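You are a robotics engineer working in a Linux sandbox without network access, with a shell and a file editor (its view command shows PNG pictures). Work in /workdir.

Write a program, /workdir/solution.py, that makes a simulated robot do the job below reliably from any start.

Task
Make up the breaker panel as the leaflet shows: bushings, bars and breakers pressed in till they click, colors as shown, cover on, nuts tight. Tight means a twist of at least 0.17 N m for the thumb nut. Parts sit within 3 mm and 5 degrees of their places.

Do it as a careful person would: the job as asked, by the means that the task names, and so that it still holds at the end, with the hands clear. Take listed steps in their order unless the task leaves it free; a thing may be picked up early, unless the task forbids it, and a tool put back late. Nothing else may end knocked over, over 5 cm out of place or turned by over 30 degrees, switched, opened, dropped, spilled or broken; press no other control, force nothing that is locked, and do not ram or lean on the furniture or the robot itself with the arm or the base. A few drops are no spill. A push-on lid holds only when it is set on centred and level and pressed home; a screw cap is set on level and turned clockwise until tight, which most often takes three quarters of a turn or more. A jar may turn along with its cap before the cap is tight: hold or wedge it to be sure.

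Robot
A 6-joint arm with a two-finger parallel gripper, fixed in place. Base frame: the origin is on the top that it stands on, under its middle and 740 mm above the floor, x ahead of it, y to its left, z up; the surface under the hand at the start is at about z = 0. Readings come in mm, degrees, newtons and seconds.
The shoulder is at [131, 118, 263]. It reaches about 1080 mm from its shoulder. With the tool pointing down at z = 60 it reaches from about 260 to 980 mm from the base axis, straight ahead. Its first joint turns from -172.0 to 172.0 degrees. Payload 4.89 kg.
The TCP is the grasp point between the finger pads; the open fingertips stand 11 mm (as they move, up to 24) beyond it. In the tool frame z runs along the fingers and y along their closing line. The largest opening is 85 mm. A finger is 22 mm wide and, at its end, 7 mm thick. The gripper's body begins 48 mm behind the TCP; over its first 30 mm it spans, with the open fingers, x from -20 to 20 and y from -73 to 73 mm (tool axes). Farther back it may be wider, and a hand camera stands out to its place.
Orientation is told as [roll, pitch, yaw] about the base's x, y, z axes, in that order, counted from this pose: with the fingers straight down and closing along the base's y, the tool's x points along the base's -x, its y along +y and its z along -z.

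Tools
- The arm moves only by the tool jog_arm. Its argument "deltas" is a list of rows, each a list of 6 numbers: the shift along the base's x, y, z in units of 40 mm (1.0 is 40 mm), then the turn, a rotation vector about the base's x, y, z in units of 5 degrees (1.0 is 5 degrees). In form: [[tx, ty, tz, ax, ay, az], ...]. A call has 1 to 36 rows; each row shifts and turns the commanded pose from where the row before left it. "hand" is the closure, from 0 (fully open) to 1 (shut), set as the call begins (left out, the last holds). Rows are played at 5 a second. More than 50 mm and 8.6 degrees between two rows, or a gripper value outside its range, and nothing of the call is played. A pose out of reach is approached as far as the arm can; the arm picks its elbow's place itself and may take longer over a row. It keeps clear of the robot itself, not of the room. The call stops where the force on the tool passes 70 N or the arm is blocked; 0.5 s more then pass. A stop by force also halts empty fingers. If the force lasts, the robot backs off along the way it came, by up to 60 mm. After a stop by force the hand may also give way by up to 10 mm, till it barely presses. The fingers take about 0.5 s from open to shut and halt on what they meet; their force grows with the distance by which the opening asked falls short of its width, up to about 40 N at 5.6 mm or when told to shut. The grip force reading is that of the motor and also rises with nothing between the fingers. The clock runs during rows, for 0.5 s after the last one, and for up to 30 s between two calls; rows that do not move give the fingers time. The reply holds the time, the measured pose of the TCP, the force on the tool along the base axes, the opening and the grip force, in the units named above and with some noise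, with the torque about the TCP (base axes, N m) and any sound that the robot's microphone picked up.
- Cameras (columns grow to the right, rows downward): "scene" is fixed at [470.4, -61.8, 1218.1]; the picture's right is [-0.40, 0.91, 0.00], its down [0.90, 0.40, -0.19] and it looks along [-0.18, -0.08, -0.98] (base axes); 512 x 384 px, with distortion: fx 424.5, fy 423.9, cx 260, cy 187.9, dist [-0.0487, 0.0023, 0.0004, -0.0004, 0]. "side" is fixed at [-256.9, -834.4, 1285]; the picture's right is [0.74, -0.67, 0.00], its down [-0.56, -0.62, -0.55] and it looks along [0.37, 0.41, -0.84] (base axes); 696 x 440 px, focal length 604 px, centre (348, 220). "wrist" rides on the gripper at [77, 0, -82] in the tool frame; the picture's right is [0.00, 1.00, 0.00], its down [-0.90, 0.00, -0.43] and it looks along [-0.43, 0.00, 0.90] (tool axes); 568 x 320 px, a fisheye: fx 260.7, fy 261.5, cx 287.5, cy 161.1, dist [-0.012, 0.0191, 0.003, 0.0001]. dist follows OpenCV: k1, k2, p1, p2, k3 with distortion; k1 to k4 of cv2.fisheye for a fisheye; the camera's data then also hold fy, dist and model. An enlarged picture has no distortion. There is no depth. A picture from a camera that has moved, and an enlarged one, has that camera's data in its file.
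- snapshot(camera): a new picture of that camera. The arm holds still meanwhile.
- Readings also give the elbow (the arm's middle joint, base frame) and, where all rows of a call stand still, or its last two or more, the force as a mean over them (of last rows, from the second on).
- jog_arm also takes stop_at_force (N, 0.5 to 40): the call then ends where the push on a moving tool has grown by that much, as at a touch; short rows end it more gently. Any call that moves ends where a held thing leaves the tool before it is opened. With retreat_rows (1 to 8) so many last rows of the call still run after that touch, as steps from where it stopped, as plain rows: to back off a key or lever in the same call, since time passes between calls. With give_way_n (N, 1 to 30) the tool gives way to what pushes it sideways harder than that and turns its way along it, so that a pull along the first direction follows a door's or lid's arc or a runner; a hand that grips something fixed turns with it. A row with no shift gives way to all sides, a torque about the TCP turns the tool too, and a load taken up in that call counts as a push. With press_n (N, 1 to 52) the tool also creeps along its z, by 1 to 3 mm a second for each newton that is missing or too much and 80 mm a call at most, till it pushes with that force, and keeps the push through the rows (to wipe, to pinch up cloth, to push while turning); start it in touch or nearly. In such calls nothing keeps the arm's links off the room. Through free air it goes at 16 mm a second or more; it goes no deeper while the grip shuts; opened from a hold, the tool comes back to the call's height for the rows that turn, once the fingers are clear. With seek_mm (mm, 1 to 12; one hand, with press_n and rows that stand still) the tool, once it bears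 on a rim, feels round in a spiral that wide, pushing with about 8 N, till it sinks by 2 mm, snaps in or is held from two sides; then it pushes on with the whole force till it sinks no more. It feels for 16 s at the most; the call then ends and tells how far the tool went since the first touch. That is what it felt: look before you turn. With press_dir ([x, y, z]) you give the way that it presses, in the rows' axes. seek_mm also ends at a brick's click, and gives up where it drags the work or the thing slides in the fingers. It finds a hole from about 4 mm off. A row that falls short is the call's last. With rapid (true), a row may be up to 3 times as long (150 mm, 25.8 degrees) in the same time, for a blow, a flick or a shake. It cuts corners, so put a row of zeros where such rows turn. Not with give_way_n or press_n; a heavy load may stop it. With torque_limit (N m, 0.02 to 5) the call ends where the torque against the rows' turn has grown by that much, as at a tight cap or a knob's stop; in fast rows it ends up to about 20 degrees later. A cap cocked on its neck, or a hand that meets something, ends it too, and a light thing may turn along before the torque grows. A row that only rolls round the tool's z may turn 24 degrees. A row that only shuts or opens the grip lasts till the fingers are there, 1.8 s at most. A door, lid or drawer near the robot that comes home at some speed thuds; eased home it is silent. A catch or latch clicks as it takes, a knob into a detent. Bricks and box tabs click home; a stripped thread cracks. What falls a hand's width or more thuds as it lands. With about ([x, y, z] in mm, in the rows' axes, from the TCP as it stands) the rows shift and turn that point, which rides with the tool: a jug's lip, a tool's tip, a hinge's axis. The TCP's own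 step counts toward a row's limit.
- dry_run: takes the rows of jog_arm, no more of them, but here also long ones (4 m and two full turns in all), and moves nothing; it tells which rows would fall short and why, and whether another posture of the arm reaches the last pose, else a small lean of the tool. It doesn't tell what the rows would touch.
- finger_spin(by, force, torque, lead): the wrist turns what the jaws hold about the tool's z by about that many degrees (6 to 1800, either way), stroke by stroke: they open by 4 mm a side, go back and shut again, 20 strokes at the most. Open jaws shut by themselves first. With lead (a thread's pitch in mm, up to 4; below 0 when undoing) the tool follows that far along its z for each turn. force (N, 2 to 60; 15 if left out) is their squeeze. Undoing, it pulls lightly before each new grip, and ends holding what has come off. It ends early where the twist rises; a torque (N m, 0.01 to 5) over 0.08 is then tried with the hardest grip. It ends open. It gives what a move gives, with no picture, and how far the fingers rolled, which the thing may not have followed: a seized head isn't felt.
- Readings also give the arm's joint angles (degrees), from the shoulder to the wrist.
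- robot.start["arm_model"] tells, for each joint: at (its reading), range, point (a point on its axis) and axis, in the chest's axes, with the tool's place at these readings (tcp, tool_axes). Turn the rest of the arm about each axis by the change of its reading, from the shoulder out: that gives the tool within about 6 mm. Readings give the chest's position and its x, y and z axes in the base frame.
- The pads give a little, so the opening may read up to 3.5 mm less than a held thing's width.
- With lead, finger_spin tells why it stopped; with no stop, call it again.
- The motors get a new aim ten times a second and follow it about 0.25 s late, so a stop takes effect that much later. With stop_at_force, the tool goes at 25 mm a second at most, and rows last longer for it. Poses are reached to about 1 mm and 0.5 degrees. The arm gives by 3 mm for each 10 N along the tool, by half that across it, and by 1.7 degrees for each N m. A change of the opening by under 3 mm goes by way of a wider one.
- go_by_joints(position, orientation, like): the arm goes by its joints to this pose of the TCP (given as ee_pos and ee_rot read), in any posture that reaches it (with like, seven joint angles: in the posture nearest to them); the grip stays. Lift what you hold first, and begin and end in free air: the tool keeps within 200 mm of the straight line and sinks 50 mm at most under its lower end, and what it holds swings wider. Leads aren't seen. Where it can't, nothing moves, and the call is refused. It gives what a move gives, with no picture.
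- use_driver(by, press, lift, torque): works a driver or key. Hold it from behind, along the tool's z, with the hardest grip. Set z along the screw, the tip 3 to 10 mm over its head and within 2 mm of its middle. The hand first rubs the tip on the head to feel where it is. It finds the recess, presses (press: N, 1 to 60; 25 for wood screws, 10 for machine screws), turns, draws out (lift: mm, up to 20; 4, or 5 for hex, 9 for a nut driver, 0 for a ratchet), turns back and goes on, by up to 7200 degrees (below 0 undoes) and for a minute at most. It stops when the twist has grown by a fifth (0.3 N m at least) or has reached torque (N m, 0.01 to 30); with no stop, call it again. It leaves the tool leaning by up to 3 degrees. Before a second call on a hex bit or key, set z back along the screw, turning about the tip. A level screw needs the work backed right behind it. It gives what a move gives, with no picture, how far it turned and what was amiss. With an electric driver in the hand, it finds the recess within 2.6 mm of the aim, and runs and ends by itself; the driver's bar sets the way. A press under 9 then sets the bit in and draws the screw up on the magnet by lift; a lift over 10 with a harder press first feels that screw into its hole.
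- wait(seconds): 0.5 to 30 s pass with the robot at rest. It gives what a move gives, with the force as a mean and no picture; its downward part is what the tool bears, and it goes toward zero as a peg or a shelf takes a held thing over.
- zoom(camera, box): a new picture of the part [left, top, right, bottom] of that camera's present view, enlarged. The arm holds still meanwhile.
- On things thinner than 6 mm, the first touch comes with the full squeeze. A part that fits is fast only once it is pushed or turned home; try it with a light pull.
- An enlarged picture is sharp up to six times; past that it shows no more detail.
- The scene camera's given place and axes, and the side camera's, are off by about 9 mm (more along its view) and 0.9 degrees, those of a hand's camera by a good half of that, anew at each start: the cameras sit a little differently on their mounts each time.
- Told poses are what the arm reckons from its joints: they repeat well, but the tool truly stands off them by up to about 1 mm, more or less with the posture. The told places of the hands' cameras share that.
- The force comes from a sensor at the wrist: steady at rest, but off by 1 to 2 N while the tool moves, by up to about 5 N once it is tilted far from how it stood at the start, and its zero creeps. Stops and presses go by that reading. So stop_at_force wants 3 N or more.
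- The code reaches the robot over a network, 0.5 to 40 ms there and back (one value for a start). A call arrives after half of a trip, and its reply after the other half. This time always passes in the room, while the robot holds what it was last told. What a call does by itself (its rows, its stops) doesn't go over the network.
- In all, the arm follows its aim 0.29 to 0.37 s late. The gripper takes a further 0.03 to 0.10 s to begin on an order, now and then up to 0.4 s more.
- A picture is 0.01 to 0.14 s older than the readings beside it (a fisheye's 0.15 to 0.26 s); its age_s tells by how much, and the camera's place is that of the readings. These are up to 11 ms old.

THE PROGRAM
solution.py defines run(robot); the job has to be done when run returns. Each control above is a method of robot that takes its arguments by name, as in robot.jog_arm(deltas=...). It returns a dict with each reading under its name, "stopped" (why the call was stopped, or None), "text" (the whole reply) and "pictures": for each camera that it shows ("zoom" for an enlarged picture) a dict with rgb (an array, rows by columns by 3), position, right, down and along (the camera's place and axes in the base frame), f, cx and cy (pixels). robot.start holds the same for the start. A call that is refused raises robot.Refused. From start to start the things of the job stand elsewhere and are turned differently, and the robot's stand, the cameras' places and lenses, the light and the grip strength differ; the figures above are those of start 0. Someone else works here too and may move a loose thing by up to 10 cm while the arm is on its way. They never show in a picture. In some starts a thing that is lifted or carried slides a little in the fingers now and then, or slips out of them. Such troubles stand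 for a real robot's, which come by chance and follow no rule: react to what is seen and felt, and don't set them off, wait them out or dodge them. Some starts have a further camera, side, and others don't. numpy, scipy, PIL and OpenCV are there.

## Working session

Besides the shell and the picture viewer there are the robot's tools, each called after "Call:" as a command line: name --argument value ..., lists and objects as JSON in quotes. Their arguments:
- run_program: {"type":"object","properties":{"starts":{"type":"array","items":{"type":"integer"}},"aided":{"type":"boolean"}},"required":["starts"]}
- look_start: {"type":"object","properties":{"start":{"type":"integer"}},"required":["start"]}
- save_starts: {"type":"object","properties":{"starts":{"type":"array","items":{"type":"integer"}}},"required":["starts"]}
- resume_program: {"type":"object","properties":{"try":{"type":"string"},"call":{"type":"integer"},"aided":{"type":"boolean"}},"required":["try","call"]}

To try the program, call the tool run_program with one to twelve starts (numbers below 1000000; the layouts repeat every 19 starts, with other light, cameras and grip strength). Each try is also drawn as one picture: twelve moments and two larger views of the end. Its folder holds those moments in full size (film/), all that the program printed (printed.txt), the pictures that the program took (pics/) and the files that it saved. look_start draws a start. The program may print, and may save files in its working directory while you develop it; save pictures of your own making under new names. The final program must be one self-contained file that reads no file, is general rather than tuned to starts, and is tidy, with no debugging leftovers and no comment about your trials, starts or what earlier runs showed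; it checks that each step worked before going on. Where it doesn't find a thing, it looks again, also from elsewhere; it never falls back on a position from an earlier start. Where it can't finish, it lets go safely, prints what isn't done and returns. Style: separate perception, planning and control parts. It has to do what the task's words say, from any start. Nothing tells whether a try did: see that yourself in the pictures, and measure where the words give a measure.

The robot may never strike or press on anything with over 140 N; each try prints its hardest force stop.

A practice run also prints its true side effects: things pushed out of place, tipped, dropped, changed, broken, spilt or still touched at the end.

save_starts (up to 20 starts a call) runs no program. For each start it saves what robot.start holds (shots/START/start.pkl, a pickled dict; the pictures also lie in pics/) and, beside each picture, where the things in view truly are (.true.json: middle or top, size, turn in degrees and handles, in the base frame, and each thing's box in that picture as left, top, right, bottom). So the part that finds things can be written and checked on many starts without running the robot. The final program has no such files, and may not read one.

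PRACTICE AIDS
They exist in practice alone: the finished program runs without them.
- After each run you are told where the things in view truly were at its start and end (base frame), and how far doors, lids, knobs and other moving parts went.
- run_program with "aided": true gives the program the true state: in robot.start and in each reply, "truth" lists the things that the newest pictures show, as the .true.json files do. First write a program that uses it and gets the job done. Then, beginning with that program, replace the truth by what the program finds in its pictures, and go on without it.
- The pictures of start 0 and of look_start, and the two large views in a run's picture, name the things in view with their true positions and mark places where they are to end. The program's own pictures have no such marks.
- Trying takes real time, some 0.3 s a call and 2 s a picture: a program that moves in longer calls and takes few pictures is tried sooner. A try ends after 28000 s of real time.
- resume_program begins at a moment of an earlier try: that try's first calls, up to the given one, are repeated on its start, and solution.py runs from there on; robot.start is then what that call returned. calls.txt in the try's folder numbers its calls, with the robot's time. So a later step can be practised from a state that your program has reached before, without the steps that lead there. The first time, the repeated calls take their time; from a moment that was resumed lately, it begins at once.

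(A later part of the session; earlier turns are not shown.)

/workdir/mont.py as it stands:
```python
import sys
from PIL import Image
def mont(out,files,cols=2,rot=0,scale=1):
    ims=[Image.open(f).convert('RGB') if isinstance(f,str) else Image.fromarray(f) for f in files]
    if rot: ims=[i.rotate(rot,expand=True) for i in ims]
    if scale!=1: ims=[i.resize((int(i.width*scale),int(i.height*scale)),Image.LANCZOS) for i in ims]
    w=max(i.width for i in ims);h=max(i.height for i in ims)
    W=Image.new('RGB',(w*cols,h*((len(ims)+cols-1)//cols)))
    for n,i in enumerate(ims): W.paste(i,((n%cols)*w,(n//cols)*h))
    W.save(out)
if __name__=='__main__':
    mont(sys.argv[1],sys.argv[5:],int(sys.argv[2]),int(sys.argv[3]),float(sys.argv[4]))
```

```bash
cd /workdir && cat src/e_control.py; sed -n 1,250p src/f_job.py
```

```text
# ======================================================================================
# Control
# ======================================================================================

class Trouble(Exception):
    """A move did not work out; it may be tried again."""


class Unreachable(Trouble):
    """The arm can't get to a pose."""


class Defeat(Exception):
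    """The job can't be finished."""


STILL = [0.0] * 6
ROW_UNITS = np.array([40.0] * 3 + [5.0] * 3)


def rows_along(poses, pace):
    """Rows of at most `pace` mm along a chain of poses, with a gentle start and end."""
    lengths = [max(distance / pace, angle / 7.0, 1e-6) for distance, angle in map(apart, poses, poses[1:])]
    marks = np.r_[0, np.cumsum(lengths)]
    shares = np.ones(int(marks[-1]) + 2 if marks[-1] > 1 else 1)
    shares[[0, -1]] = 0.5
    stops = np.minimum(np.r_[0, np.cumsum(shares)] * marks[-1] / shares.sum(), marks[-1])
    chain = np.array(poses)
    places = np.array([np.interp(stops, marks, column) for column in chain[:, :3, 3].T]).T
    turns = Slerp(marks, Rotation.from_matrix(chain[:, :3, :3]))(stops)
    return (np.c_[np.diff(places, axis=0), (turns[1:] * turns[:-1].inv()).as_rotvec(degrees=True)] / ROW_UNITS).tolist()


def closure(opening):
    return float(np.clip(1 - opening / 85.5, 0, 1))


def split_drifts(drifts):
    """The camera's told places differ from the tool's by a shift in the base frame and by one in the tool's.

    From pairs of the tool's axes and that difference: the first shift, and what is left unexplained of the last pair.
    """
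    matrix = np.vstack([np.diag([0.1, 0.1, 2.0, 0.1, 0.1, 0.1])] + [np.c_[np.eye(3), axes] for axes, _ in drifts])
    values = np.concatenate([np.zeros(6)] + [drift for _, drift in drifts])
    fit = least_squares(lambda shifts: matrix @ shifts - values, np.zeros(6), lambda _: matrix.copy(), loss="soft_l1", f_scale=0.3)
    return fit.x[:3], float(np.linalg.norm(fit.fun[-3:]))


class Arm:
    """The robot's controls, in terms of poses. It keeps the last reading and notes the sounds."""

    def __init__(self, robot):
        self.robot, self.reading, self.lens = robot, robot.start, Lens()
        self.fisheye = robot.start["pictures"]["wrist"]
        self.drifts, self.sounds = [], []
        self.offset = np.zeros(3)   # from the tool's told places to the frame of the pictures, which is the one used
        self.load = None        # the part in the fingers, with its pose in the tool's frame
        self.load_width = 0.0

    @property
    def told_pose(self):
        return shift(*self.reading["ee_pos"]) @ turn("xyz", self.reading["ee_rot"]) @ TOOL_DOWN

    @property
    def pose(self):
        return shift(*self.offset) @ self.told_pose

    @property
    def opening(self):
        return self.reading["grip_width"]

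    @property
    def flipped(self):
        return self.reading["joint angles"][5] < 0

    def call(self, control, **arguments):
        try:
            self.reading = getattr(self.robot, control)(**arguments)
        except self.robot.Refused as refusal:
            raise Trouble(f"{control} was refused: {refusal}")
        self.sounds += [line for line in self.reading["text"].splitlines() if line.startswith("heard")]
        return self.reading["stopped"]

    def holds_load(self):
        return self.load is not None and self.opening > max(3.0, self.load_width - 4.0)

    def check_load(self):
        if self.load and not self.holds_load():
            raise Trouble(f"the {self.load.kind.name} slipped out of the fingers")

    def heard(self, *words):
        return any(word in sound for sound in self.sounds for word in words)

    def jog(self, rows, **options):
        """Play rows; returns why they were stopped, or None."""
        for start in range(0, len(rows), 36):
            stopped = self.call("jog_arm", deltas=rows[start:start + 36], **options)
            if stopped:
                return stopped
        return None

    def follow(self, legs, pace=45.0, **options):
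        """Pass through free air along legs of poses, and check the arrival."""
        rows, here = [], self.pose
        for leg in legs:
            if max(apart(here, leg[-1])) > 0.2:
                rows += rows_along([here, *leg], pace) + [STILL]
                here = leg[-1]
        stopped = self.jog(rows or [STILL], **options)
        self.check_load()
        distance, angle = apart(self.pose, here)
        if stopped:
            raise Trouble(f"the arm was stopped: {stopped}")
        if distance > 6 or angle > 3:
            raise Unreachable(f"the arm fell short by {distance:.0f} mm and {angle:.0f} degrees")

    def move(self, goal, pace=45.0, **options):
        self.follow([[goal]], pace, **options)

    def rise(self, height, pace=30.0):
        self.move(raised(self.pose, height), pace)

    def settle(self, goal, tolerance=0.4):
        """Trim away what the joints' friction leaves of a move."""
        for _ in range(4):
            error = difference(self.pose, goal)
            if np.hypot(*error[:2]) < tolerance and abs(error[2]) < 1 and np.abs(error[3:]).max() < 0.5:
                break
            self.jog([(0.6 * error / ROW_UNITS).tolist()])

    def touch(self, goal, force, pace=4.0):
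        """Move slowly toward a goal; true if something was touched on the way."""
        stopped = self.jog(rows_along([self.pose, goal], pace), stop_at_force=force)
        self.check_load()
        return bool(stopped)

    def press(self, force, seconds=1.0, **options):
        return self.jog([STILL] * round(5 * seconds), press_n=force, press_dir=[0, 0, -1], **options)

    def ease(self):
        """Take the push off what the hand presses on."""
        if self.reading["force"][2] > 3:
            self.jog(rows_along([self.pose, raised(self.pose, 0.3 * self.reading["force"][2])], 10))

    def set_opening(self, opening):
        self.jog([STILL] * 2, hand=closure(opening))

    def flip(self, goal, joints):
        self.call("go_by_joints", position=(goal[:3, 3] - self.offset).tolist(), like=np.insert(joints, 2, 0).tolist(),
                  orientation=Rotation.from_matrix((goal @ TOOL_DOWN)[:3, :3]).as_euler("xyz", degrees=True).tolist())

    def picture(self, target, radius):
        """An enlarged view of the things within a radius of a point, taken with the arm at rest."""
        for _ in range(3):
            self.call("wait", seconds=0.5)
            local = apply(inverse(self.pose @ CAMERA_IN_TOOL), target)
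            distance, size = np.linalg.norm(local), np.array(self.fisheye["rgb"].shape[1::-1])
            half = np.minimum(np.arctan(radius / distance) * self.fisheye["f"], size * [0.37, 0.5])
            middle = unit(local[:2]) * np.arccos(local[2] / distance) * self.fisheye["f"] + [self.fisheye["cx"], self.fisheye["cy"]]
            middle = np.clip(middle, half, size - half)
            reply = self.robot.zoom(camera="wrist", box=[int(edge) for edge in np.r_[middle - half, middle + half]])
            view = View(reply["pictures"]["zoom"], self.lens, distance)
            drift = difference(self.told_pose @ CAMERA_IN_TOOL, view.told)
            self.drifts.append((self.told_pose[:3, :3], drift[:3]))
            self.offset, unexplained = split_drifts(self.drifts)
            if unexplained < 0.7 and np.linalg.norm(drift[3:]) < 0.25:
                break
        view.screen([(gripper_shape(self.opening), self.pose), (PEDESTAL, np.eye(4))])
        return view


# ======================================================================================
# The job
# ======================================================================================

SURVEY_STATIONS = [(340, -75), (590, -80), (590, -56), (340, -33), (590, -32), (590, -8), (590, 16), (360, 35)]
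CALIBRATION_STATIONS = [(-70, 250, -90, 25), (70, 250, -90, 25), (70, 260, 0, 0), (-70, 260, 0, 15),
                        (-40, 270, 70, 25), (-20, 370, -45, 0)]
SEARCH_STATIONS = [(0, 3), (-70, 28), (70, 28), (0, -20)]
CLOSE_STATIONS = [(-50, 22), (50, 22), (0, -12)]
SEARCH_REACH, SURE, MOVES_PER_STEP = 150.0, 0.55, 24


class Rover:
    """Takes the hand and its camera about the scene, and picks things up and puts them down."""

    def __init__(self, arm, scene):
        self.arm, self.scene = arm, scene

    def space(self, opening=0.0):
        return Space(self.scene.things(), max(self.arm.opening, opening), self.arm.load)

    def travel(self, goal, flipped=False, opening=None):
        arm, scene = self.arm, self.scene
        if flipped != arm.flipped:
            self.travel(hub(scene, arm.flipped), arm.flipped)
            arm.flip(hub(scene, flipped), joints_for(hub(scene, flipped), flipped))
        space = self.space(opening or 0)
        legs = plan_route(scene, space, arm.pose, goal, flipped)
        if legs is None and space.gap(arm.pose, flipped) < 15:
            roomier = plan_retreat(self.space(), arm.pose, flipped)
            if roomier is not None and not arm.touch(roomier, 10):
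                legs = plan_route(scene, space, arm.pose, goal, flipped)
        if legs is None:
            raise Unreachable("no clear way for the arm")
        arm.follow(legs, 32.0 if arm.load else 45.0, **({} if opening is None else {"hand": closure(opening)}))

    def look(self, target, radius, distance, azimuth, slant):
        """A view of a point from the wished station, or from the nearest one that the arm can get to."""
        for station in itertools.islice(plan_stations(self.scene, target, distance, azimuth, slant), 10):
            try:
                self.travel(station, False, 85)
            except Unreachable:
                continue
            return self.arm.picture(target, radius)
        raise Trouble("no station to look from")

    def lower(self, tool):
        """Come down to a pose, minding what is in the way."""
        arm = self.arm
        over = backed(tool, min(40, arm.pose[2, 3] - tool[2, 3]))
        arm.move(raised(over, arm.pose[2, 3] - over[2, 3]))
        if any(arm.touch(pose, 7) for pose in ([over] if abs(tool[2, 1]) > 0.05 else []) + [tool]):
            raise Trouble("the hand met something on its way down")
        arm.settle(tool)

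    def grasp(self, transfer):
        """Close the fingers on a part from over it."""
        arm, part, pinch = self.arm, transfer.part, transfer.pinch
        self.lower(transfer.tool)
        arm.set_opening(0)
        if part.kind.family == "bar" and pinch.width == part.kind.grip_width and self.scene.stands(part) and arm.opening > 6:
            arm.set_opening(pinch.width + 3.5)
            arm.touch(raised(transfer.tool, -6), 4, pace=1.5)
            if arm.opening > pinch.width + 4.7:
                arm.rise(3.0, pace=3.0)
            arm.set_opening(0)
        if not max(4, pinch.width - 4.5) < arm.opening < pinch.opening - 6:
            raise Trouble(f"the fingers missed the {part.kind.name}")
        held = inverse(arm.pose) @ transfer.tool @ inverse(pinch.hold)
        held[1, 3] -= apply(held, pinch.hold[:3, 3])[1]
        arm.load, arm.load_width = Part(part.kind, held), min(arm.opening, pinch.width)

    def carry(self, tool):
        """Lift the load clear and bring it over a pose of the tool."""
        arm, space = self.arm, self.space()
        start, lifted = arm.pose, backed(arm.pose, 30)
        clear = drawn_clear(lifted, space.hand)
        if arm.touch(lifted, 20):
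            arm.touch(start, 25)
            self.let_go(min(85, arm.opening + 8))
            raise Trouble("it is caught on something")
        if apart(lifted, clear)[0] > 1:
            arm.move(clear, 15)
        self.travel(space.lifted(tool, CARRY_HEIGHT), arm.flipped)

    def let_go(self, opening):
        arm = self.arm
        arm.ease()
        arm.load = None
        arm.set_opening(opening)
        way = [backed(arm.pose, 30)] if abs(arm.pose[2, 1]) > 0.05 else []
        if any(arm.touch(pose, 12) for pose in way) or arm.touch(self.space().lifted(raised(arm.pose, 20), 105), 12):
            raise Trouble("the hand caught on something on its way up")

    def set_down(self, tool):
        """From over a pose, put the load on the table, feeling for it."""
        arm = self.arm
        arm.settle(raised(tool, arm.pose[2, 3] - tool[2, 3]))
        lowest = self.scene.table[2, 3] + 0.5 - apply(tool, hand_points(round(arm.opening)))[:, 2].min()
        if not arm.touch(raised(tool, 14), 6):
            arm.touch(raised(tool, max(lowest, -25)), 4, pace=1.2)
        self.let_go(min(85, arm.opening + 14))

    def drag(self, tool, way, flipped):
        """Draw a part along under the shut fingers."""
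        arm = self.arm
        self.travel(raised(tool, HOVER), flipped, 0)
        if arm.touch(raised(tool, -25), 4):
            arm.jog(rows_along([arm.pose, shift(*way) @ arm.pose], 3), press_n=6, press_dir=[0, 0, -1], give_way_n=12)
        self.let_go(0)


class Scout:
    """Finds out what stands where."""

    def __init__(self, rover):
        self.rover, self.scene, self.lens = rover, rover.scene, rover.arm.lens

    def survey(self, round_):
        stations = [(radius + 35 * round_, azimuth + 9 * round_ * (-1) ** round_) for radius, azimuth in SURVEY_STATIONS]
        return [self.rover.look(apply(shift(*SHOULDER[:2]) @ turn("z", azimuth), [radius, 0, 0]), 260, 520, azimuth, 3)
                for radius, azimuth in stations]

    def find_fixtures(self):
        """Find the panel and the leaflet roughly; returns the views of the table."""
        for round_ in range(3):
            views = self.survey(round_)
            self.lens.balance(views)
            panel_score, panel = find_panel(views)
            leaflet_score, leaflet = find_leaflet(views, panel)
            if panel_score > 0.6 and leaflet_score > 0.25:
                self.scene.panel, self.scene.leaflet = panel, leaflet
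                return views
        raise Trouble("the panel or the leaflet can't be found")

    def calibrate_on_panel(self):
        scene, views = self.scene, []
        for round_ in range(3):
            views += [self.rover.look(apply(scene.panel, [-10, y, DECK_Z]), 130, distance + 20 * round_,
                                      heading(scene.panel) + azimuth + 12 * round_, slant)
                      for y, distance, azimuth, slant in CALIBRATION_STATIONS]
            panel = calibrate(views, self.lens, scene.panel)
            if panel is not None:
                scene.panel = panel
                return
            self.lens.mount = np.eye(4)
        raise Trouble("the views of the panel don't agree")

    def read_order(self, views):
        """The breakers that the leaflet shows, from slot 1 on."""
        scene = self.scene
        score, leaflet = find_leaflet(views, scene.panel)
        scene.leaflet = leaflet if score > 0.25 else scene.leaflet
        for distance, around, slant in ((280, 0, 35), (320, 20, 42), (320, -20, 28), (380, 0, 45)):
            view = self.rover.look(apply(scene.leaflet, LEAFLET_VIEW_MIDDLE), 85, distance, heading(scene.leaflet) + around, slant)
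            reading = read_leaflet(view, scene.leaflet)
            if reading is not None:
                scene.leaflet, order = reading
                return order
        raise Trouble("the leaflet can't be read")

    def take_stock(self, views, wanted):
        scene = self.scene
        for view in views:
            view.screen(scene.fixtures())
        scene.loose = find_parts(views, wanted, scene.table, scene.panel[:3, 3], 620)
        corners = [apply(part.pose, part.kind.corners) for part in scene.loose] + [apply(scene.panel, PANEL.corners())]
        scene.ground = ConvexHull(np.vstack(corners)[:, :2]).equations

    def inspect(self, part):
        """Look at a standing part from where the hand is, and make sure that it lies about where it was thought to."""
        view = self.rover.arm.picture(part.middle, part.kind.radius + 30)
        seen = refit(view, part.kind, part.pose)
        if seen.score < 0.6:
            seen = max([seen] + find_parts([view], [part.kind], self.scene.table, part.middle, 25), key=lambda one: one.score)
        if seen.score < 0.45:
            self.scene.loose.remove(part)
            raise Trouble(f"the {part.kind.name} is no longer where it was")
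        spin = wrap(heading(seen.pose) - heading(part.pose))
        spin = (spin + part.kind.period / 2) % part.kind.period - part.kind.period / 2 if part.kind.period else 0
        before, part.pose = part.pose, shift(*seen.pose[:3, 3]) @ turn("z", heading(part.pose) + spin)
        if apart(before, part.pose)[0] > 12 or abs(spin) > 10:
            raise Trouble(f"the {part.kind.name} has been moved")

    def look_in_hand(self, guess):
        """The load's pose in the tool's frame, as the camera sees it; None if it isn't seen near the guess."""
        arm, kind = self.rover.arm, self.rover.arm.load.kind
        middle = apply(arm.pose @ guess, [kind.grip_offset, 0, kind.bounds[1, 2] / 2])
        view = arm.picture(middle, min(kind.radius, 100 if kind is COVER else 60) + 18)
        arm.check_load()
        return find_in_hand(view, kind, arm.pose, guess)

    def views_of(self, middle, radius, distance, stations):
        views = [self.rover.look(middle, radius, distance, bearing(middle) + around, slant) for around, slant in stations]
        for view in views:
            view.screen(self.scene.fixtures() + [(part.kind.shape, part.pose) for part in self.scene.fitted])
        return views

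    def still_there(self, views, part):
        view = clearest(views, part.middle)
        if not self.scene.stands(part):
            seen = refit_freely(views, part.kind, part.pose)
            return seen.score > 0.5 and np.all(seen.off(part.pose) < (2.5, 2.5, 5))
        return view.sees(apply(part.pose, part.kind.corners)).mean() < 0.7 or refit(view, part.kind, part.pose).score > 0.45

    def look_closely(self, part, views, guesses):
        """A part that was made out roughly in some views, as closer ones show it."""
        scene = self.scene
        scene.loose.append(part)
        try:
            close = self.views_of(part.middle, part.kind.size + 40, 230, CLOSE_STATIONS)
        finally:
            scene.loose.remove(part)
        for view in close:
            view.screen([(other.kind.shape, other.pose) for other in scene.loose])
        return find_tumbled(close + views[:1], part.kind, np.r_[part.middle[:2], scene.table[2, 3]], 36, [part.pose, *guesses])

    def check_leaflet(self):
        """See where the leaflet stands now: a falling part may have shifted it."""
        scene = self.scene
        for around in (0, -25):
            view = self.rover.look(apply(scene.leaflet, [40, -30, 0]), 260, 520, heading(scene.leaflet) + around, 3)
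            score, leaflet = find_leaflet([view], scene.panel)
            if score > 0.3:
                scene.leaflet = leaflet
                return

    def search_around(self, middle, steps, lead):
        """Check the parts near a point, and look there for those that the steps need. Returns the doubtful finds."""
        scene, doubtful = self.scene, []
        views = self.views_of(middle, SEARCH_REACH + 40, 340, SEARCH_STATIONS)
        scene.loose = [part for part in scene.loose
                       if np.hypot(*(part.middle - middle)[:2]) > SEARCH_REACH or self.still_there(views, part)]
        for view in views:
            view.screen([(part.kind.shape, part.pose) for part in scene.loose])
        for kind in missing(scene, steps):
            guesses = [scene.panel @ step.place for step in steps[:1] if step.kind is kind] + [lead.pose] * (lead.kind is kind)
            standing = [part.pose for part in find_parts(views[:1], [kind], scene.table, middle, SEARCH_REACH, scene.loose)]
            part = find_tumbled(views, kind, np.r_[middle[:2], scene.table[2, 3]], SEARCH_REACH, standing + guesses)
            if part.score > 0.24 and not (part.score > 0.6 and scene.stands(levelled(part, scene.table))):
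                part = self.look_closely(part, views, guesses)
            if part.score > SURE:
                scene.loose.append(levelled(part, scene.table))
                for view in views:
                    view.screen([(kind.shape, part.pose)])
            else:
                doubtful.append(levelled(part, scene.table))
        return doubtful
```

```bash
cd /workdir && sed -n 251,560p src/f_job.py; cat e10.py; cat st.py; cat sm.py | head -40
```

```text
    def account_for(self, steps, lead):
        """Search, from where a part was last known to be, till every part that some steps need is known.

        The longer the search lasts, the less clear a find has to be. A second round looks from elsewhere.
        """
        scene, doubtful = self.scene, []
        spots = plan_search(scene, lead.middle)
        if missing(scene, steps) and Space([(LEAFLET, scene.leaflet)], 0).distances(spots[0][None]).min() < 200:
            self.check_leaflet()
        for count, middle in enumerate(spots + [spot + [55, -45, 0] for spot in spots]):
            if not missing(scene, steps):
                return
            try:
                doubtful += self.search_around(middle, steps, lead)
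            except Trouble as trouble:
                print(f"searching: {trouble}")
            least = np.interp(count, [1, 3, len(spots)], [SURE, 0.48, 0.38])
            for part in sorted(doubtful, key=lambda find: -find.score):
                if part.score > least and part.kind in missing(scene, steps) and not any(map(part.overlaps, scene.loose)):
                    scene.loose.append(part)
        if missing(scene, steps):
            raise Defeat(f"the {missing(scene, steps)[0].name} can't be found")


def missing(scene, steps):
    return list((Counter(step.kind for step in steps) - Counter(part.kind for part in scene.loose)).elements())


class Fitter:
    """Puts the held part into its place, each family in its own way. `tool` is the pose that has it seated."""

    def __init__(self, rover):
        self.rover, self.arm, self.scene = rover, rover.arm, rover.scene

    def height_over(self, tool):
        return self.arm.pose[2, 3] - tool[2, 3]

    def click_in(self, tool):
        """Press what is under the hand home, and make sure that it clicks."""
        arm = self.arm
        arm.touch(raised(tool, -5), 12, pace=2.5)
        for seek in (2.5, 4.0):
            if not arm.heard("snap"):
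                arm.press(18, **({"seek_mm": seek} if self.height_over(tool) > 2.5 else {}))
                arm.check_load()
        if not arm.heard("snap"):
            if self.height_over(tool) < 3:
                arm.load = None
            raise Trouble("it didn't click")

    def press_home(self, tool, flipped):
        """With the shut fingers, press down a part that has fallen into its seat; it may have clicked as it fell."""
        self.rover.travel(raised(tool, HOVER), flipped, 0)
        self.rover.lower(raised(tool, 17))
        self.arm.touch(raised(tool, -4), 10, pace=2.0)
        self.arm.press(24)
        self.arm.ease()
        if abs(self.height_over(tool)) > 2.5:
            raise Trouble("it doesn't go home")
        self.rover.let_go(0)

    def fit_bushing(self, step, tool):
        self.rover.lower(raised(tool, 11))
        self.click_in(tool)
        self.rover.let_go(step.kind.grip_width + 7)

    def fit_bar(self, step, tool):
        """The wall keeps the holding hand from going all the way down: it leans, lets the bar drop in and then presses on it."""
        arm, goal = self.arm, self.scene.panel @ step.place
        tool = goal @ turn("y", BAR_ROLL) @ inverse(goal) @ tool
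        self.rover.lower(raised(tool, 12))
        arm.touch(raised(tool, 5), 4, pace=1.5)
        arm.load = None
        arm.set_opening(step.kind.grip_width + 4.5)
        tool[:3, 3] = apply(goal, step.kind.press_point) - fingertip_reach(0) * tool[:3, 2]
        arm.move(backed(tool, 14), 10)
        arm.set_opening(0)
        if not arm.heard("snap"):
            self.click_in(tool)
        self.rover.let_go(7)

    def fit_breaker(self, step, tool):
        """It comes down a little aside, to clear its neighbour."""
        self.rover.lower(raised(shift(*self.scene.panel[:3, 1] * -2) @ tool, 24))
        self.arm.move(raised(tool, 22), 3)
        self.arm.settle(raised(tool, 22))
        self.click_in(tool)
        self.rover.let_go(step.kind.grip_width + 10)

    def slip_over_studs(self, tool, slack, force):
        """Lower what is held till it is within some slack of its place, feeling round for the studs if it stops short."""
        self.rover.lower(raised(tool, 21))
        self.arm.touch(raised(tool, -3), force, pace=2.0)
        for seek in (3.0, 6.0):
            if self.height_over(tool) > slack:
                self.arm.press(force, seek_mm=seek)
                self.arm.check_load()
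        if self.height_over(tool) > slack:
            raise Trouble("it doesn't go onto the stud")

    def fit_cover(self, step, tool):
        self.slip_over_studs(tool, 3.5, 13)
        self.rover.let_go(step.kind.grip_width + 7)

    def fit_nut(self, step, tool):
        self.slip_over_studs(tool, 8.5, 5)
        self.rover.let_go(step.kind.grip_width + 7)
        self.tighten(step)

    def nut_height(self, seat):
        height = nut_height(self.arm.picture(apply(seat, [0, 0, 10]), 28), seat)
        if height is None:
            raise Trouble("the nut isn't on its stud")
        return height

    def tighten(self, step):
        """Run a nut down in light strokes that keep clear of the toggles, and then twist it tight."""
        arm, seat = self.arm, self.scene.panel @ step.place
        start, flipped = plan_strokes(self.scene, step, arm.flipped)
        self.rover.travel(raised(start, 30), flipped, 30)
        self.rover.lower(start)
        for _ in range(4):
            height = self.nut_height(seat)
            if height < 0.6:
                break
            for _ in range(int(360 * (height - 0.2) / STROKE)):
                arm.jog([STILL] * 2 + [[0, 0, 0, 0, 0, -STROKE / 20]] * 4, hand=closure(NUT.grip_width - 2))
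                back = difference(arm.pose, start) / ROW_UNITS * [0.2, 0.2, 0.2, 0, 0, 0.25]
                arm.jog([STILL] * 2 + [back.tolist()] * 4, hand=closure(29.5))
        for torque in [0.27] * 6 + [0.22] * 3:
            arm.move(start)
            arm.call("finger_spin", by=STROKE - 5, lead=1.0, torque=torque)
            if "rose to the torque" in arm.reading["text"]:
                break
        else:
            raise Trouble("the nut doesn't get tight")
        arm.move(start)
        if self.nut_height(seat) > 1.5:
            raise Trouble("the nut is tight but not down on the cover")
        arm.rise(30)


class Job:
    """The steps in their order, each tried again from what is seen if it goes wrong."""

    def __init__(self, robot):
        self.arm, self.scene, self.steps = Arm(robot), Scene(), []
        self.rover = Rover(self.arm, self.scene)
        self.scout, self.fitter = Scout(self.rover), Fitter(self.rover)
        self.lead = None        # the part last dealt with, where it is thought to be

    @property
    def open_steps(self):
        return [step for step in self.steps if not step.done]

    def prepare(self):
        self.arm.move(raised(self.arm.pose, max(0, 400 - self.arm.pose[2, 3])))
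        views = self.scout.find_fixtures()
        self.scout.calibrate_on_panel()
        self.steps = list_steps(self.scout.read_order(views))
        self.scout.take_stock(views, [step.kind for step in self.steps])
        self.lead = Part(self.steps[0].kind, self.scene.panel)

    def pick(self, transfer):
        """Take hold of a part. Unless that works out, it has to be looked for anew."""
        scene, part = self.scene, transfer.part
        self.lead = part
        scene.failed.append(transfer.tool)
        self.rover.travel(transfer.hover(scene), transfer.flipped, transfer.pinch.opening)
        if scene.stands(part):
            self.scout.inspect(part)
        scene.loose.remove(part)
        self.rover.grasp(transfer)

    def put_down(self, tool):
        load = self.arm.load
        self.rover.carry(tool)
        self.lead = Part(load.kind, tool @ load.pose)
        self.rover.set_down(tool)

    def mark_done(self, step):
        self.scene.fitted.append(Part(step.kind, self.scene.panel @ step.place))
        self.scene.failed.clear()
        step.done = True

    def fit(self, step, transfer):
        """Take a part, bring it to its place and fit it, allowing for what it slides in the fingers on the way."""
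        arm, goal = self.arm, self.scene.panel @ step.place
        self.pick(transfer)
        held = arm.load.pose
        first, noticeable = self.scout.look_in_hand(held), (1.0, 1.5)
        if first is None:
            first, noticeable = held, (3.0, 3.0)
        elif np.any(np.greater(apart(held, first), (5.5, 6))):
            held = first
        self.rover.carry(tool_for(goal, held, step.kind, transfer.place))
        second = self.scout.look_in_hand(first)
        if second is None:
            raise Trouble("it sits askew in the fingers")
        if np.any(np.greater(apart(first, second), noticeable)):
            held = second @ inverse(first) @ held
        arm.load.pose, self.lead = held, Part(step.kind, goal)
        arm.sounds.clear()
        getattr(self.fitter, "fit_" + step.kind.family)(step, tool_for(goal, held, step.kind, transfer.place))
        self.mark_done(step)

    def finish_in_place(self, step, part):
        """Finish a step whose part lies in its seat already; false if it isn't there or can't be dealt with so."""
        scene, family = self.scene, step.kind.family
        if np.any(part.off(scene.panel @ step.place) > (2.2, {"cover": 2, "nut": 9.5}.get(family, 13), 1 if family == "cover" else 5)):
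            return False
        press = None if family in ("cover", "nut") else plan_press(scene, step, part)
        if press is None and family not in ("cover", "nut"):
            return False
        scene.loose.remove(part)
        self.lead = part
        if press:
            scene.failed.append(press[0])
            self.fitter.press_home(*press)
        elif family == "nut":
            self.fitter.tighten(step)
        self.mark_done(step)
        return True

    def relocate(self, parts, step):
        """Lay one of some parts on a free spot; if none can be pinched, draw one to where there is more room."""
        scene = self.scene
        for part in parts:
            transfer = plan_relocation(scene, part, step)
            if transfer:
                self.pick(transfer)
                return self.put_down(transfer.place)
        drag = plan_drag(scene, parts[0])
        if drag:
            scene.failed.append(drag[0])
            scene.loose.remove(parts[0])
            self.lead = Part(parts[0].kind, shift(*drag[1]) @ parts[0].pose)
            self.rover.drag(*drag)
        elif scene.failed:
            scene.failed.clear()
        else:
            raise Defeat(f"the {parts[0].kind.name} can't be got hold of")

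    def advance(self, step):
        """Make one move toward a step. A part that has tumbled comes first: it is fitted from where it lies, or righted."""
        scene = self.scene
        self.scout.account_for(self.open_steps, self.lead)
        parts = [part for part in scene.loose if not scene.stands(part)][:1] or [part for part in scene.loose if part.kind is step.kind]
        if parts[0].kind is not step.kind:
            return self.relocate(parts, next(later for later in self.open_steps if later.kind is parts[0].kind))
        if self.finish_in_place(step, parts[0]):
            return None
        handy = scene.stands(parts[0]) or (tilt(parts[0].pose) < 20 and step.kind.family != "bar")
        transfer = plan_fit(scene, step, parts) if handy else None
        return self.fit(step, transfer) if transfer else self.relocate(parts, step)

    def free_hand(self):
        """Put down what is still held, and get the hand up into the clear."""
        arm = self.arm
        if arm.load:
            self.lead = Part(arm.load.kind, arm.pose @ arm.load.pose)
        place = plan_return(self.scene, arm.load, arm.pose, arm.opening, arm.flipped) if arm.holds_load() else None
        if place is None:
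            self.rover.let_go(min(85, arm.opening + 6))
        else:
            self.put_down(place)

    def attempt(self, move, *arguments):
        """Make a move; true if it worked out. If not, the hand is freed for the next one."""
        for action in [functools.partial(move, *arguments)] + [self.free_hand] * 3:
            try:
                action()
                return action != self.free_hand
            except Trouble as trouble:
                print(f"{', '.join(map(str, arguments)) or 'on the way'}: {trouble}")
        return False

    def complete(self, step):
        for _ in range(MOVES_PER_STEP):
            self.attempt(self.advance, step)
            if step.done:
                return
        raise Defeat(f"the {step} doesn't work out")

    def withdraw(self):
        if self.scene.panel is not None:
            self.rover.travel(hub(self.scene, self.arm.flipped), self.arm.flipped)

    def carry_out(self):
        if not any(self.attempt(self.prepare) for _ in range(3)):
            raise Defeat("the panel and its leaflet can't be made out")
        for step in self.steps:
            self.complete(step)


def run(robot):
    job = Job(robot)
    try:
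        job.carry_out()
    except Defeat as defeat:
        print(f"stopped: {defeat}")
    job.attempt(job.withdraw)
    undone = "; ".join(map(str, job.open_steps)) if job.steps else "everything"
    print(f"Not done: {undone}" if undone else "The panel is made up.")
import re
IDX = int((re.findall(r'start(\d+)', os.getcwd()) or [0])[0]); RNG = np.random.default_rng(IDX); CUR = {}
_follow = Arm.follow
def follow(self, legs, pace=45.0, **o):
    if self.load and pace == 32.0 and CUR.pop('drop', False):
        rows, here = [], self.pose
        for leg in legs:
            if max(apart(here, leg[-1])) > 0.2: rows += rows_along([here, *leg], pace) + [STILL]; here = leg[-1]
        k = int(len(rows) * RNG.uniform(0.35, 1.0)); self.jog(rows[:k]); self.check_load(); log('INDUCED')
        self.jog((rows[k:] + [STILL] * 2)[:2], hand=closure(self.opening + 6)); self.set_opening(0); raise Trouble('(dropped)')
    return _follow(self, legs, pace, **o)
Arm.follow = follow
_advance = Job.advance
def advance(self, step):
    CUR['n'] = CUR.get('n', 0) + 1; save(self, f"a{CUR['n']}")
    if time.time() - self.arm.robot.t0 > LIMIT: raise Defeat('DEV TIME LIMIT')
    return _advance(self, step)
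Job.advance = advance
_complete = Job.complete
def complete(self, step):
    i = self.steps.index(step); log('STEP', i, step)
    if SKIP and not SKIP[IDX % len(SKIP)][0] <= i < SKIP[IDX % len(SKIP)][1]:
        step.done = True; return
    CUR['drop'] = RNG.random() < PDROP * (0.5 if i < 5 and not SKIP else 1)
    _complete(self, step)
Job.complete = complete
_init = Job.__init__
def init(self, robot):
    _init(self, Spy(robot))
    if STATE: restore(self, STATE); self.prepare = lambda: None; self.scene.failed = STATE['failed']
Job.__init__ = init
_print0 = _print
def _print(*a):
    CUR['p'] = CUR.get('p', 0) + 1
    if CUR['p'] <= 3 or not re.search('slipped|dropped|fingers missed', a[0]) and CUR.setdefault('q', []).append(1) is None and len(CUR['q']) < 7 or a[0].startswith(('Not', 'The', 'stop', 'EXC')): _print0(*[str(x)[:150] for x in a])
SKIP, PDROP, LIMIT = [], 0.12 * (IDX % 3 > 0), 3900
from dev import *
import re
def load(run,name=None):
    if '_' not in run: run='028_start'+run
    name=name or 'a%d'%max(int(re.search(r'state_a(\d+)',f)[1]) for f in glob.glob(f'/workdir/runs/{run}/state_a*.pkl'))
    d=state(run+'/../'+run,name); sc=Scene(); sc.panel,sc.leaflet,sc.ground=d['panel'],d['leaflet'],d['ground']
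    sc.loose=[Part(ALLK[n],p,s) for n,p,s in d['loose']]; sc.fitted=[Part(ALLK[n],p,s) for n,p,s in d['fitted']]
    steps=list_steps([ALLK[n] for n in d['order']])
    for s,x in zip(steps,d['done']): s.done=x
    d['run']=run
    return sc,[s for s in steps if not s.done],d
def mk(kind,middle,up,long):
    """bar-like pose from its middle, the part's direction that is up and the heading of its y axis"""
    R=resting(unit(np.array(up,float))); R=turn('z',long-yaw_of(R[:3,1]))@R
    return Part(kind,shift(*(np.array(middle)-apply(R,kind.bounds.mean(0))))@R)
import sys,re,glob
f=glob.glob(f'runs/{sys.argv[1]}*/log.txt')[0]; a,b=(int(x) for x in (sys.argv[2:4] or (0,9999)))
n=0; step=None
for l in open(f,errors='ignore'):
    m=re.match(r'(\d+) ',l)
    if m: n=int(m[1]); continue
    if not a<=n<=b: continue
    l=re.sub(r'array|np.float64|\n','',l); l=re.sub(r'\[ +','[',re.sub(r' +',' ',l)).replace(' ]',']').replace("'",'').replace(', ',',')
    if l.startswith('STEP'): step=l; continue
    if re.match(r' (FIND_PARTS \[\]|INSPECT|FIND_IN_HAND|FIND_PANEL)|SAVED',l) and 'v' not in sys.argv[4:]: continue
    l=re.sub(r'FIND_TUMBLED \((\d+)[.0]*,\(\[[^\]]*\]\),',r'T\1 ',l); l=re.sub(r'PLAN_RELOCATION \([^\]]*\][^\]]*\] h \S+ s [\d.]+,','RELOC ',l)
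    l=re.sub(r' [\d.]+s$','',l).replace(' breaker','').replace('cable ','')
    if step: print(step); step=None
    print(n,l[:170])
```

```bash
cd /workdir && cat harness.py | head -90; cat pv.py; cat lg.py; ls runs/028_start39 | head -30; grep -n "STEP" runs/028_start39/log.txt | tail -5
```

```text
# ---------------------------------------------------------------- dev harness
import pickle, time, os, sys, traceback
np.set_printoptions(suppress=True, linewidth=200, precision=2)
LOG = open('log.txt', 'w')
def log(*a): LOG.write(' '.join(map(str, a)) + '\n'); LOG.flush()
def fmt(p): return f'{p[:3,3].round(2)} {Rotation.from_matrix(p[:3,:3]).as_euler("xyz",degrees=True).round(1)}'
class Spy:
    def __init__(s, r):
        s.r = r; s.start = r.start; s.Refused = r.Refused; s.n = STATE['call'] if STATE else 0; s.t0 = time.time()
        if STATE:
            s.start = dict(r.wait(seconds=0.5)); s.n += 1
            s.start['pictures'] = {'wrist': dict(pickle.loads(FISH), rgb=np.zeros((320, 568, 3)))}
        s.last = s.start
    def __getattr__(s, name):
        def f(**k):
            s.n += 1
            who = '<'.join(fr.name for fr in traceback.extract_stack()[::-1][1:7] if fr.name not in ('call', 'jog', 'follow', 'run', '<module>', '<listcomp>'))
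            try: r = getattr(s.r, name)(**k)
            except Exception as e: log(s.n, name, 'REFUSED', e); raise
            if r.get('truth'): s.last_truth = r['truth']['things'] if isinstance(r['truth'], dict) else r['truth']
            if name in ('zoom', 'snapshot'):
                if 'wrist' in s.start.get('pictures', {}) and not os.path.exists('fish.pkl'): pickle.dump({a: b for a, b in s.start['pictures']['wrist'].items() if a != 'rgb'}, open('fish.pkl', 'wb'))
                d = dict(r); d['last'] = {a: b for a, b in s.last.items() if a != 'pictures'}; d['who'] = who
                pickle.dump(d, open(f'z{s.n:04d}.pkl', 'wb')); log(s.n, name, who, k.get('box'))
            elif name != 'dry_run':
                s.last = r
                o = {a: (len(b) if a == 'deltas' else round(b, 2) if isinstance(b, float) else b) for a, b in k.items() if a not in ('press_dir', 'like', 'position', 'orientation')}
                x = [l for l in r['text'].split('\n') if not l.startswith(('joint', 'elbow', 'chest', 'ee_', 'time', 'force:', 'ft_', 'grip', 'mean force'))]
                log(s.n, name[:3], who[:44], str(o).replace("'", ''), f"t{r['time']:.0f}", r['ee_pos'], r['ee_rot'], 'F', r.get('mean force', r['force']), 'M', r['ft_torque'], 'w', r['grip_width'], ' | '.join(x))
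            return r
        return f
ALLK = {k.name: k for k in [COVER, NUT, FEEDER_BUSHING, CABLE_BUSHING, NEUTRAL_BAR, GROUND_BAR, *BREAKERS.values()]}
def save(job, name, **more):
    sc = job.scene; pl = lambda ps: [(p.kind.name, p.pose, p.score) for p in ps]
    d = dict(mount=job.arm.lens.mount, white=job.arm.lens.white, offsets=[job.arm.offset], drifts=job.arm.drifts, panel=sc.panel, leaflet=sc.leaflet, ground=sc.ground,
             order=[s.kind.name for s in job.steps if s.kind.slots], done=[s.done for s in job.steps], call=job.arm.robot.n,
             loose=pl(sc.loose), fitted=pl(sc.fitted), lead=(job.lead.kind.name, job.lead.pose), failed=sc.failed, load=job.arm.load and pl([job.arm.load]), load_width=job.arm.load_width, **more)
    pickle.dump(d, open(f'state_{name}.pkl', 'wb')); log('SAVED', name, 'at call', d['call'], 'real', round(time.time() - job.arm.robot.t0))
def restore(job, d):
    sc = job.scene; lp = lambda ps: [Part(ALLK[n], p, s) for n, p, s in ps]
    job.arm.drifts = d.get('drifts', []); job.arm.lens.mount, job.arm.lens.white, offs, sc.panel, sc.leaflet, sc.ground, job.lead = (d[k] for k in ('mount', 'white', 'offsets', 'panel', 'leaflet', 'ground', 'lead'))
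    job.arm.offset = np.median(offs, 0)
    job.lead = Part(ALLK[job.lead[0]], job.lead[1]) if isinstance(job.lead, tuple) else Part(NUT, shift(*job.lead))
    job.steps = list_steps([ALLK[n] for n in d['order']])
    for s, x in zip(job.steps, d['done']): s.done = x
    sc.loose, sc.fitted = lp(d['loose']), lp(d['fitted']); job.arm.load = d['load'] and lp(d['load'])[0]; job.arm.load_width = d['load_width']
def spy_on(owner, name, show):
    old = getattr(owner, name) if owner else globals()[name]
    def new(*a, **k):
        t = time.process_time(); r = old(*a, **k); log('  ', name.upper(), show(r, *a), f'{time.process_time() - t:.1f}s'); return r
    setattr(owner, name, new) if owner else globals().__setitem__(name, new)
def fpart(p): return p and f'{p.kind.name} {p.middle.round(1)} up {p.pose[2, :3].round(2)} h {heading(p.pose):.0f} s {p.score:.2f}'
spy_on(None, 'find_in_hand', lambda r, v, kind, tool, held: (kind.name, None if r is None else difference(held, r).round(1).tolist()))
spy_on(None, 'nut_height', lambda r, *a: r)
spy_on(None, 'find_panel', lambda r, *a: round(r[0], 2))
spy_on(None, 'find_leaflet', lambda r, *a: round(r[0], 2))
spy_on(None, 'find_parts', lambda r, *a: [fpart(p) for p in r] if len(r) < 5 else (len(r), sorted(round(p.score, 2) for p in r)[:4]))
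spy_on(None, 'plan_relocation', lambda r, sc, part, st: (fpart(part), r and (r.pinch.width, r.flipped, fmt(r.tool @ TOOL_DOWN), fmt(r.place @ TOOL_DOWN), (r.place @ inverse(r.pinch.hold))[2, :3].round(2))))
spy_on(None, 'find_tumbled', lambda r, v, k, m, reach, *a: (reach, m.round(), fpart(r)))
spy_on(None, 'plan_drag', lambda r, *a: r and (fmt(r[0] @ TOOL_DOWN), r[1]))
spy_on(None, 'plan_press', lambda r, *a: r and fmt(r[0] @ TOOL_DOWN))
spy_on(None, 'plan_retreat', lambda r, *a: r is not None and fmt(r @ TOOL_DOWN))
spy_on(Scout, 'inspect', lambda r, s, p: fpart(p))
_print = print
def print(*a): _print(*a); log('PRINT', *a)
import sys,glob,cv2,numpy as np
from off import L
from mont import mont
ims=[]
for a in sys.argv[2:]:
    r,n=a.split(':'); p=L(r if '_' in r else '028_start'+r,f'z{int(n):04d}'); im=cv2.resize(p['rgb'],(420,420),interpolation=cv2.INTER_AREA).copy(); cv2.putText(im,a,(3,14),0,.5,(255,255,0),1); ims.append(im)
mont('o.png',ims,int(sys.argv[1]))
import sys,re,glob
run,a,b=sys.argv[1],int(sys.argv[2]),int(sys.argv[3]); n=0
for l in open(glob.glob(f'/workdir/runs/{run}/log.txt')[0]):
    m=re.match(r'(\d+) ',l)
    if m: n=int(m[1])
    if not a<=n<=b or re.match(r'\d+ (wai picture|zoom)',l): continue
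    l=re.sub(r'stops so far[^|]*N( \| )?','',l.strip()); l=re.sub(r'; the commanded pose[^|]*','',l); l=l.replace('the force on the tool changed by as much as was asked','touch').replace('stopped in ','')
    l=re.sub(r'^(\d+) jog ','\\1 ',l); l=re.sub(r'^(\d+ \w+(<\w+)?)<\S*','\\1',l); l=l.replace(', ',',').replace('deltas: ','n').replace('stop_at_force: ','sf')
    if len(sys.argv)<5: l=re.sub(r' M \[[^]]*\]','',l)
    print(re.sub(r' +',' ',l)[:230])
calls.txt
film
film.png
fish.pkl
log.txt
pics
printed.txt
solution.py
state_a1.pkl
state_a10.pkl
state_a11.pkl
state_a12.pkl
state_a13.pkl
state_a14.pkl
state_a15.pkl
state_a16.pkl
state_a17.pkl
state_a18.pkl
state_a19.pkl
state_a2.pkl
state_a20.pkl
state_a21.pkl
state_a22.pkl
state_a23.pkl
state_a24.pkl
state_a25.pkl
state_a26.pkl
state_a27.pkl
state_a28.pkl
state_a29.pkl
473:STEP 13 green breaker in slot 9
547:STEP 14 blue breaker in slot 10
576:STEP 15 yellow breaker in slot 11
604:STEP 16 cover on the studs
635:STEP 17 thumb nut on the left stud
```

```bash
cd /workdir && python lg.py 028_start39 635 720 | head -70; grep -n "NUT_HEIGHT" -B1 runs/028_start39/log.txt | grep zoom | head -5 | cut -c1-80
```

```text
638 travel {n23,hand: 0.01} t1115 [254.9,-106.9,252.8] [0.1,-2.6,60.4] F [0.4,-0.4,0.2] w 85.3
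641 travel {n15,hand: 0.01} t1120 [404.5,-57.1,236.8] [0.0,45.4,-9.4] F [3.2,-2.2,-0.6] w 85.3
FIND_PARTS [] 0.5s
FIND_TUMBLED (150.0,array([293.,-39., -1.]),'thumb nut [293.3 -38.8 99. ] up [0.1 0.02 0.99] h 60 s 0.69') 9.1s
644 travel {n12,hand: 0.01} t1133 [286.6,-26.2,226.1] [0.1,3.5,-59.5] F [1.0,-1.2,-0.1] w 85.3
651 travel {n17,hand: 0.01} t1141 [284.2,-47.0,226.8] [-0.3,3.4,40.4] F [0.5,-0.8,0.3] w 85.3
654 travel {n11,hand: 0.01} t1144 [352.4,-48.0,211.9] [0.5,37.4,-9.1] F [2.9,-1.2,-0.9] w 85.3
FIND_TUMBLED (36,array([293.,-39., -1.]),'thumb nut [292.9 -39.3 98.8] up [-0.01 -0.01 1. ] h 45 s 0.92') 4.0s
657 travel {n11} t1152 [338.6,-191.3,249.3] [-0.1,0.0,-59.7] F [0.6,-0.4,0.0] w 85.3
658 go_ flip<travel<tighten<finish_in_place<advance {} t1157 [338.1,-191.5,249.5] [0.1,-0.1,120.3] F [0.3,-0.9,0.3] w 85.3
659 travel {n7,hand: 0.65} t1160 [293.8,-38.5,146.6] [0.0,0.3,146.1] F [0.8,-1.4,0.2] w 29.7
660 move {n2} t1160 [293.7,-37.9,146.7] [-0.1,0.0,145.9] F [0.8,-1.0,0.1] w 29.7
661 touch {n9,sf7} t1163 [294.1,-38.7,117.3] [-0.1,0.0,145.9] F [0.1,-0.8,0.7] w 29.7
662 settle<lower {n1} t1164 [294.1,-38.7,117.4] [-0.1,0.0,145.9] F [0.3,-0.8,0.8] w 29.7
663 settle<lower {n1} t1164 [293.8,-38.8,116.4] [-0.1,0.0,145.9] F [0.2,-1.1,0.3] w 29.7
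664 settle<lower {n1} t1165 [293.9,-38.8,116.4] [-0.1,0.0,145.9] F [0.0,-1.0,0.4] w 29.7
665 settle<lower {n1} t1166 [293.2,-38.0,117.2] [0.2,-0.4,145.9] F [0.3,-1.3,0.2] w 29.7
NUT_HEIGHT None 0.2s
PRINT thumb nut on the left stud: the nut isn't on its stud
668 set_opening<let_go {n2,hand: 0.58} t1169 [293.1,-38.0,117.2] [0.2,-0.4,145.9] F [0.4,-1.02,0.22] w 35.6
669 touch<let_go {n7,sf12} t1171 [293.7,-37.4,137.5] [0.3,-0.4,145.9] F [0.6,-1.1,-0.1] w 35.6
SAVED a22 at call 669 real 1545
670 travel {n7} t1173 [337.7,-191.9,249.2] [-0.1,0.2,120.3] F [0.4,-1.3,-0.2] w 35.6
671 go_ flip<travel<look<check_leaflet<account_for {} t1177 [338.6,-191.8,249.2] [0.1,0.1,-59.8] F [0.4,-0.3,0.1] w 35.6
672 travel {n12,hand: 0.01} t1180 [494.8,-236.8,448.3] [-0.2,22.1,2.0] F [1.2,-1.4,-1.0] w 85.3
FIND_LEAFLET 0.78 0.2s
675 travel {n10,hand: 0.01} t1184 [316.0,-42.2,265.1] [-0.1,22.6,-9.8] F [2.6,-1.8,-0.8] w 85.3
678 travel {n13,hand: 0.01} t1189 [279.7,38.7,252.4] [0.3,-2.4,-79.6] F [0.2,-0.8,-0.2] w 85.3
685 travel {n23,hand: 0.01} t1197 [254.8,-107.3,252.2] [-0.1,-3.0,60.4] F [0.2,-0.6,-0.1] w 85.3
688 travel {n16,hand: 0.01} t1202 [403.8,-57.4,237.4] [0.0,45.4,-9.8] F [3.1,-2.4,-1.1] w 85.3
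FIND_PARTS [] 0.4s
FIND_TUMBLED (150.0,array([293.,-39., -1.]),'thumb nut [293.1 -39.4 99.6] up [-0.01 -0.03 1. ] h 135 s 0.71') 2.5s
691 travel {n12,hand: 0.01} t1209 [286.8,-26.7,226.2] [0.0,3.9,-59.4] F [0.7,-1.0,0.2] w 85.3
694 travel {n17,hand: 0.01} t1214 [283.2,-47.9,226.8] [0.0,3.0,40.1] F [0.5,-0.9,-0.2] w 85.3
697 travel {n11,hand: 0.01} t1218 [352.5,-48.5,212.9] [0.1,37.8,-9.4] F [2.5,-1.6,-1.0] w 85.3
FIND_TUMBLED (36,array([293.,-39., -1.]),'thumb nut [292.9 -39.3 98.8] up [-0.01 -0.01 1. ] h -0 s 0.94') 4.5s
700 travel {n11} t1226 [337.9,-191.3,249.8] [0.1,0.0,-59.4] F [0.3,-0.7,0.2] w 85.3
701 go_ flip<travel<tighten<finish_in_place<advance {} t1232 [337.9,-191.0,249.9] [-0.1,0.1,120.2] F [0.8,-1.3,-0.4] w 85.3
702 travel {n7,hand: 0.65} t1234 [294.3,-38.6,146.6] [-0.1,0.0,146.2] F [0.3,-0.7,-0.1] w 30.5
703 move {n2} t1235 [293.1,-38.8,146.6] [-0.1,-0.1,145.7] F [0.6,-1.0,-0.4] w 30.5
704 touch {n9,sf7} t1237 [294.2,-38.2,117.1] [0.3,0.2,145.7] F [0.7,-1.1,0.6] w 30.5
705 settle<lower {n1} t1238 [294.2,-38.2,117.1] [0.3,0.2,146.2] F [0.4,-0.9,0.5] w 30.5
706 settle<lower {n1} t1239 [294.2,-38.3,117.1] [-0.1,-0.1,146.2] F [0.7,-1.3,0.6] w 30.5
707 settle<lower {n1} t1240 [293.2,-38.4,116.9] [-0.1,-0.1,145.7] F [0.4,-1.4,0.1] w 30.5
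708 settle<lower {n1} t1240 [293.2,-38.4,116.9] [-0.1,-0.1,145.7] F [0.4,-1.5,0.1] w 30.5
NUT_HEIGHT None 0.1s
PRINT thumb nut on the left stud: the nut isn't on its stud
711 set_opening<let_go {n2,hand: 0.57} t1243 [293.5,-38.4,116.6] [-0.1,-0.1,145.7] F [0.46,-1.06,0.17] w 36.5
712 touch<let_go {n7,sf12} t1245 [293.2,-38.2,136.2] [-0.1,-0.1,145.7] F [0.2,-0.6,-0.7] w 36.5
SAVED a23 at call 712 real 1641
713 travel {n7} t1247 [339.2,-190.7,249.6] [-0.1,-0.1,120.8] F [0.3,-0.7,-0.6] w 36.5
714 go_ flip<travel<look<check_leaflet<account_for {} t1252 [338.3,-191.6,249.5] [0.2,0.1,-59.8] F [0.8,-0.8,-0.5] w 36.5
715 travel {n12,hand: 0.01} t1254 [495.4,-236.9,448.1] [-0.3,22.3,1.7] F [1.6,-1.6,-1.1] w 85.3
FIND_LEAFLET 0.79 0.2s
718 travel {n10,hand: 0.01} t1258 [315.2,-43.0,264.7] [0.3,22.4,-9.4] F [2.4,-1.7,-0.8] w 85.3
675-574 zoom picture<nut_height<tighten<fit_nut<fit<advance [231, 158, 344, 270]
726-618 zoom picture<nut_height<tighten<finish_in_place<advance<advance [231, 15
782-667 zoom picture<nut_height<tighten<finish_in_place<advance<advance [230, 15
832-710 zoom picture<nut_height<tighten<finish_in_place<advance<advance [230, 15
874-745 zoom picture<nut_height<tighten<finish_in_place<advance<advance [231, 15
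```

```bash
cd /workdir && for r in 39 41 43 47 42 45; do echo == $r; grep -E "NUT_HEIGHT" -B1 runs/028_start$r/log.txt | grep -v '^--' | awk '{printf "%s ", ($1=="NUT_HEIGHT")? substr($2,1,5)";" : $1}' | cut -c1-400; echo; done; python pv.py 3 39:574 39:618 39:667
```

```text
== 39
574 None; 618 None; 667 None; 710 None; 745 None; 784 None; 819 None; 865 None; 916 None; 951 None; 994 None; 1039 None; 1078 None; 1119 None; 1158 None; 1203 None; 1242 None; 1288 None; 1324 None; 1371 None; 1406 None; 1445 None; 1484 None; 1519 None; 

== 41
532 -3.95; 589 -3.64; 708 4.716; 750 1.354; 762 0.372; 777 -0.14; 834 4.572; 874 1.593; 888 0.519; 905 -0.11; 

== 43
1005 3.997; 1045 1.239; 1055 0.472; 1072 -0.24; 1114 4.503; 1158 1.268; 1168 0.677; 1174 0.350; 1191 -0.66; 

== 47
927 4.659; 969 1.562; 983 0.302; 1035 -0.09; 1048 -0.25; 1118 4.792; 1160 1.059; 1168 0.622; 1172 0.427; 1189 -0.06; 

== 42
743 5.454; 791 1.021; 799 0.471; 806 0.226; 877 4.823; 919 1.364; 931 0.295; 938 0.146; 

== 45
469 4.699; 511 0.842; 517 0.423; 530 -0.01; 561 5.168; 607 1.044; 615 0.566; 634 -0.10; 
```

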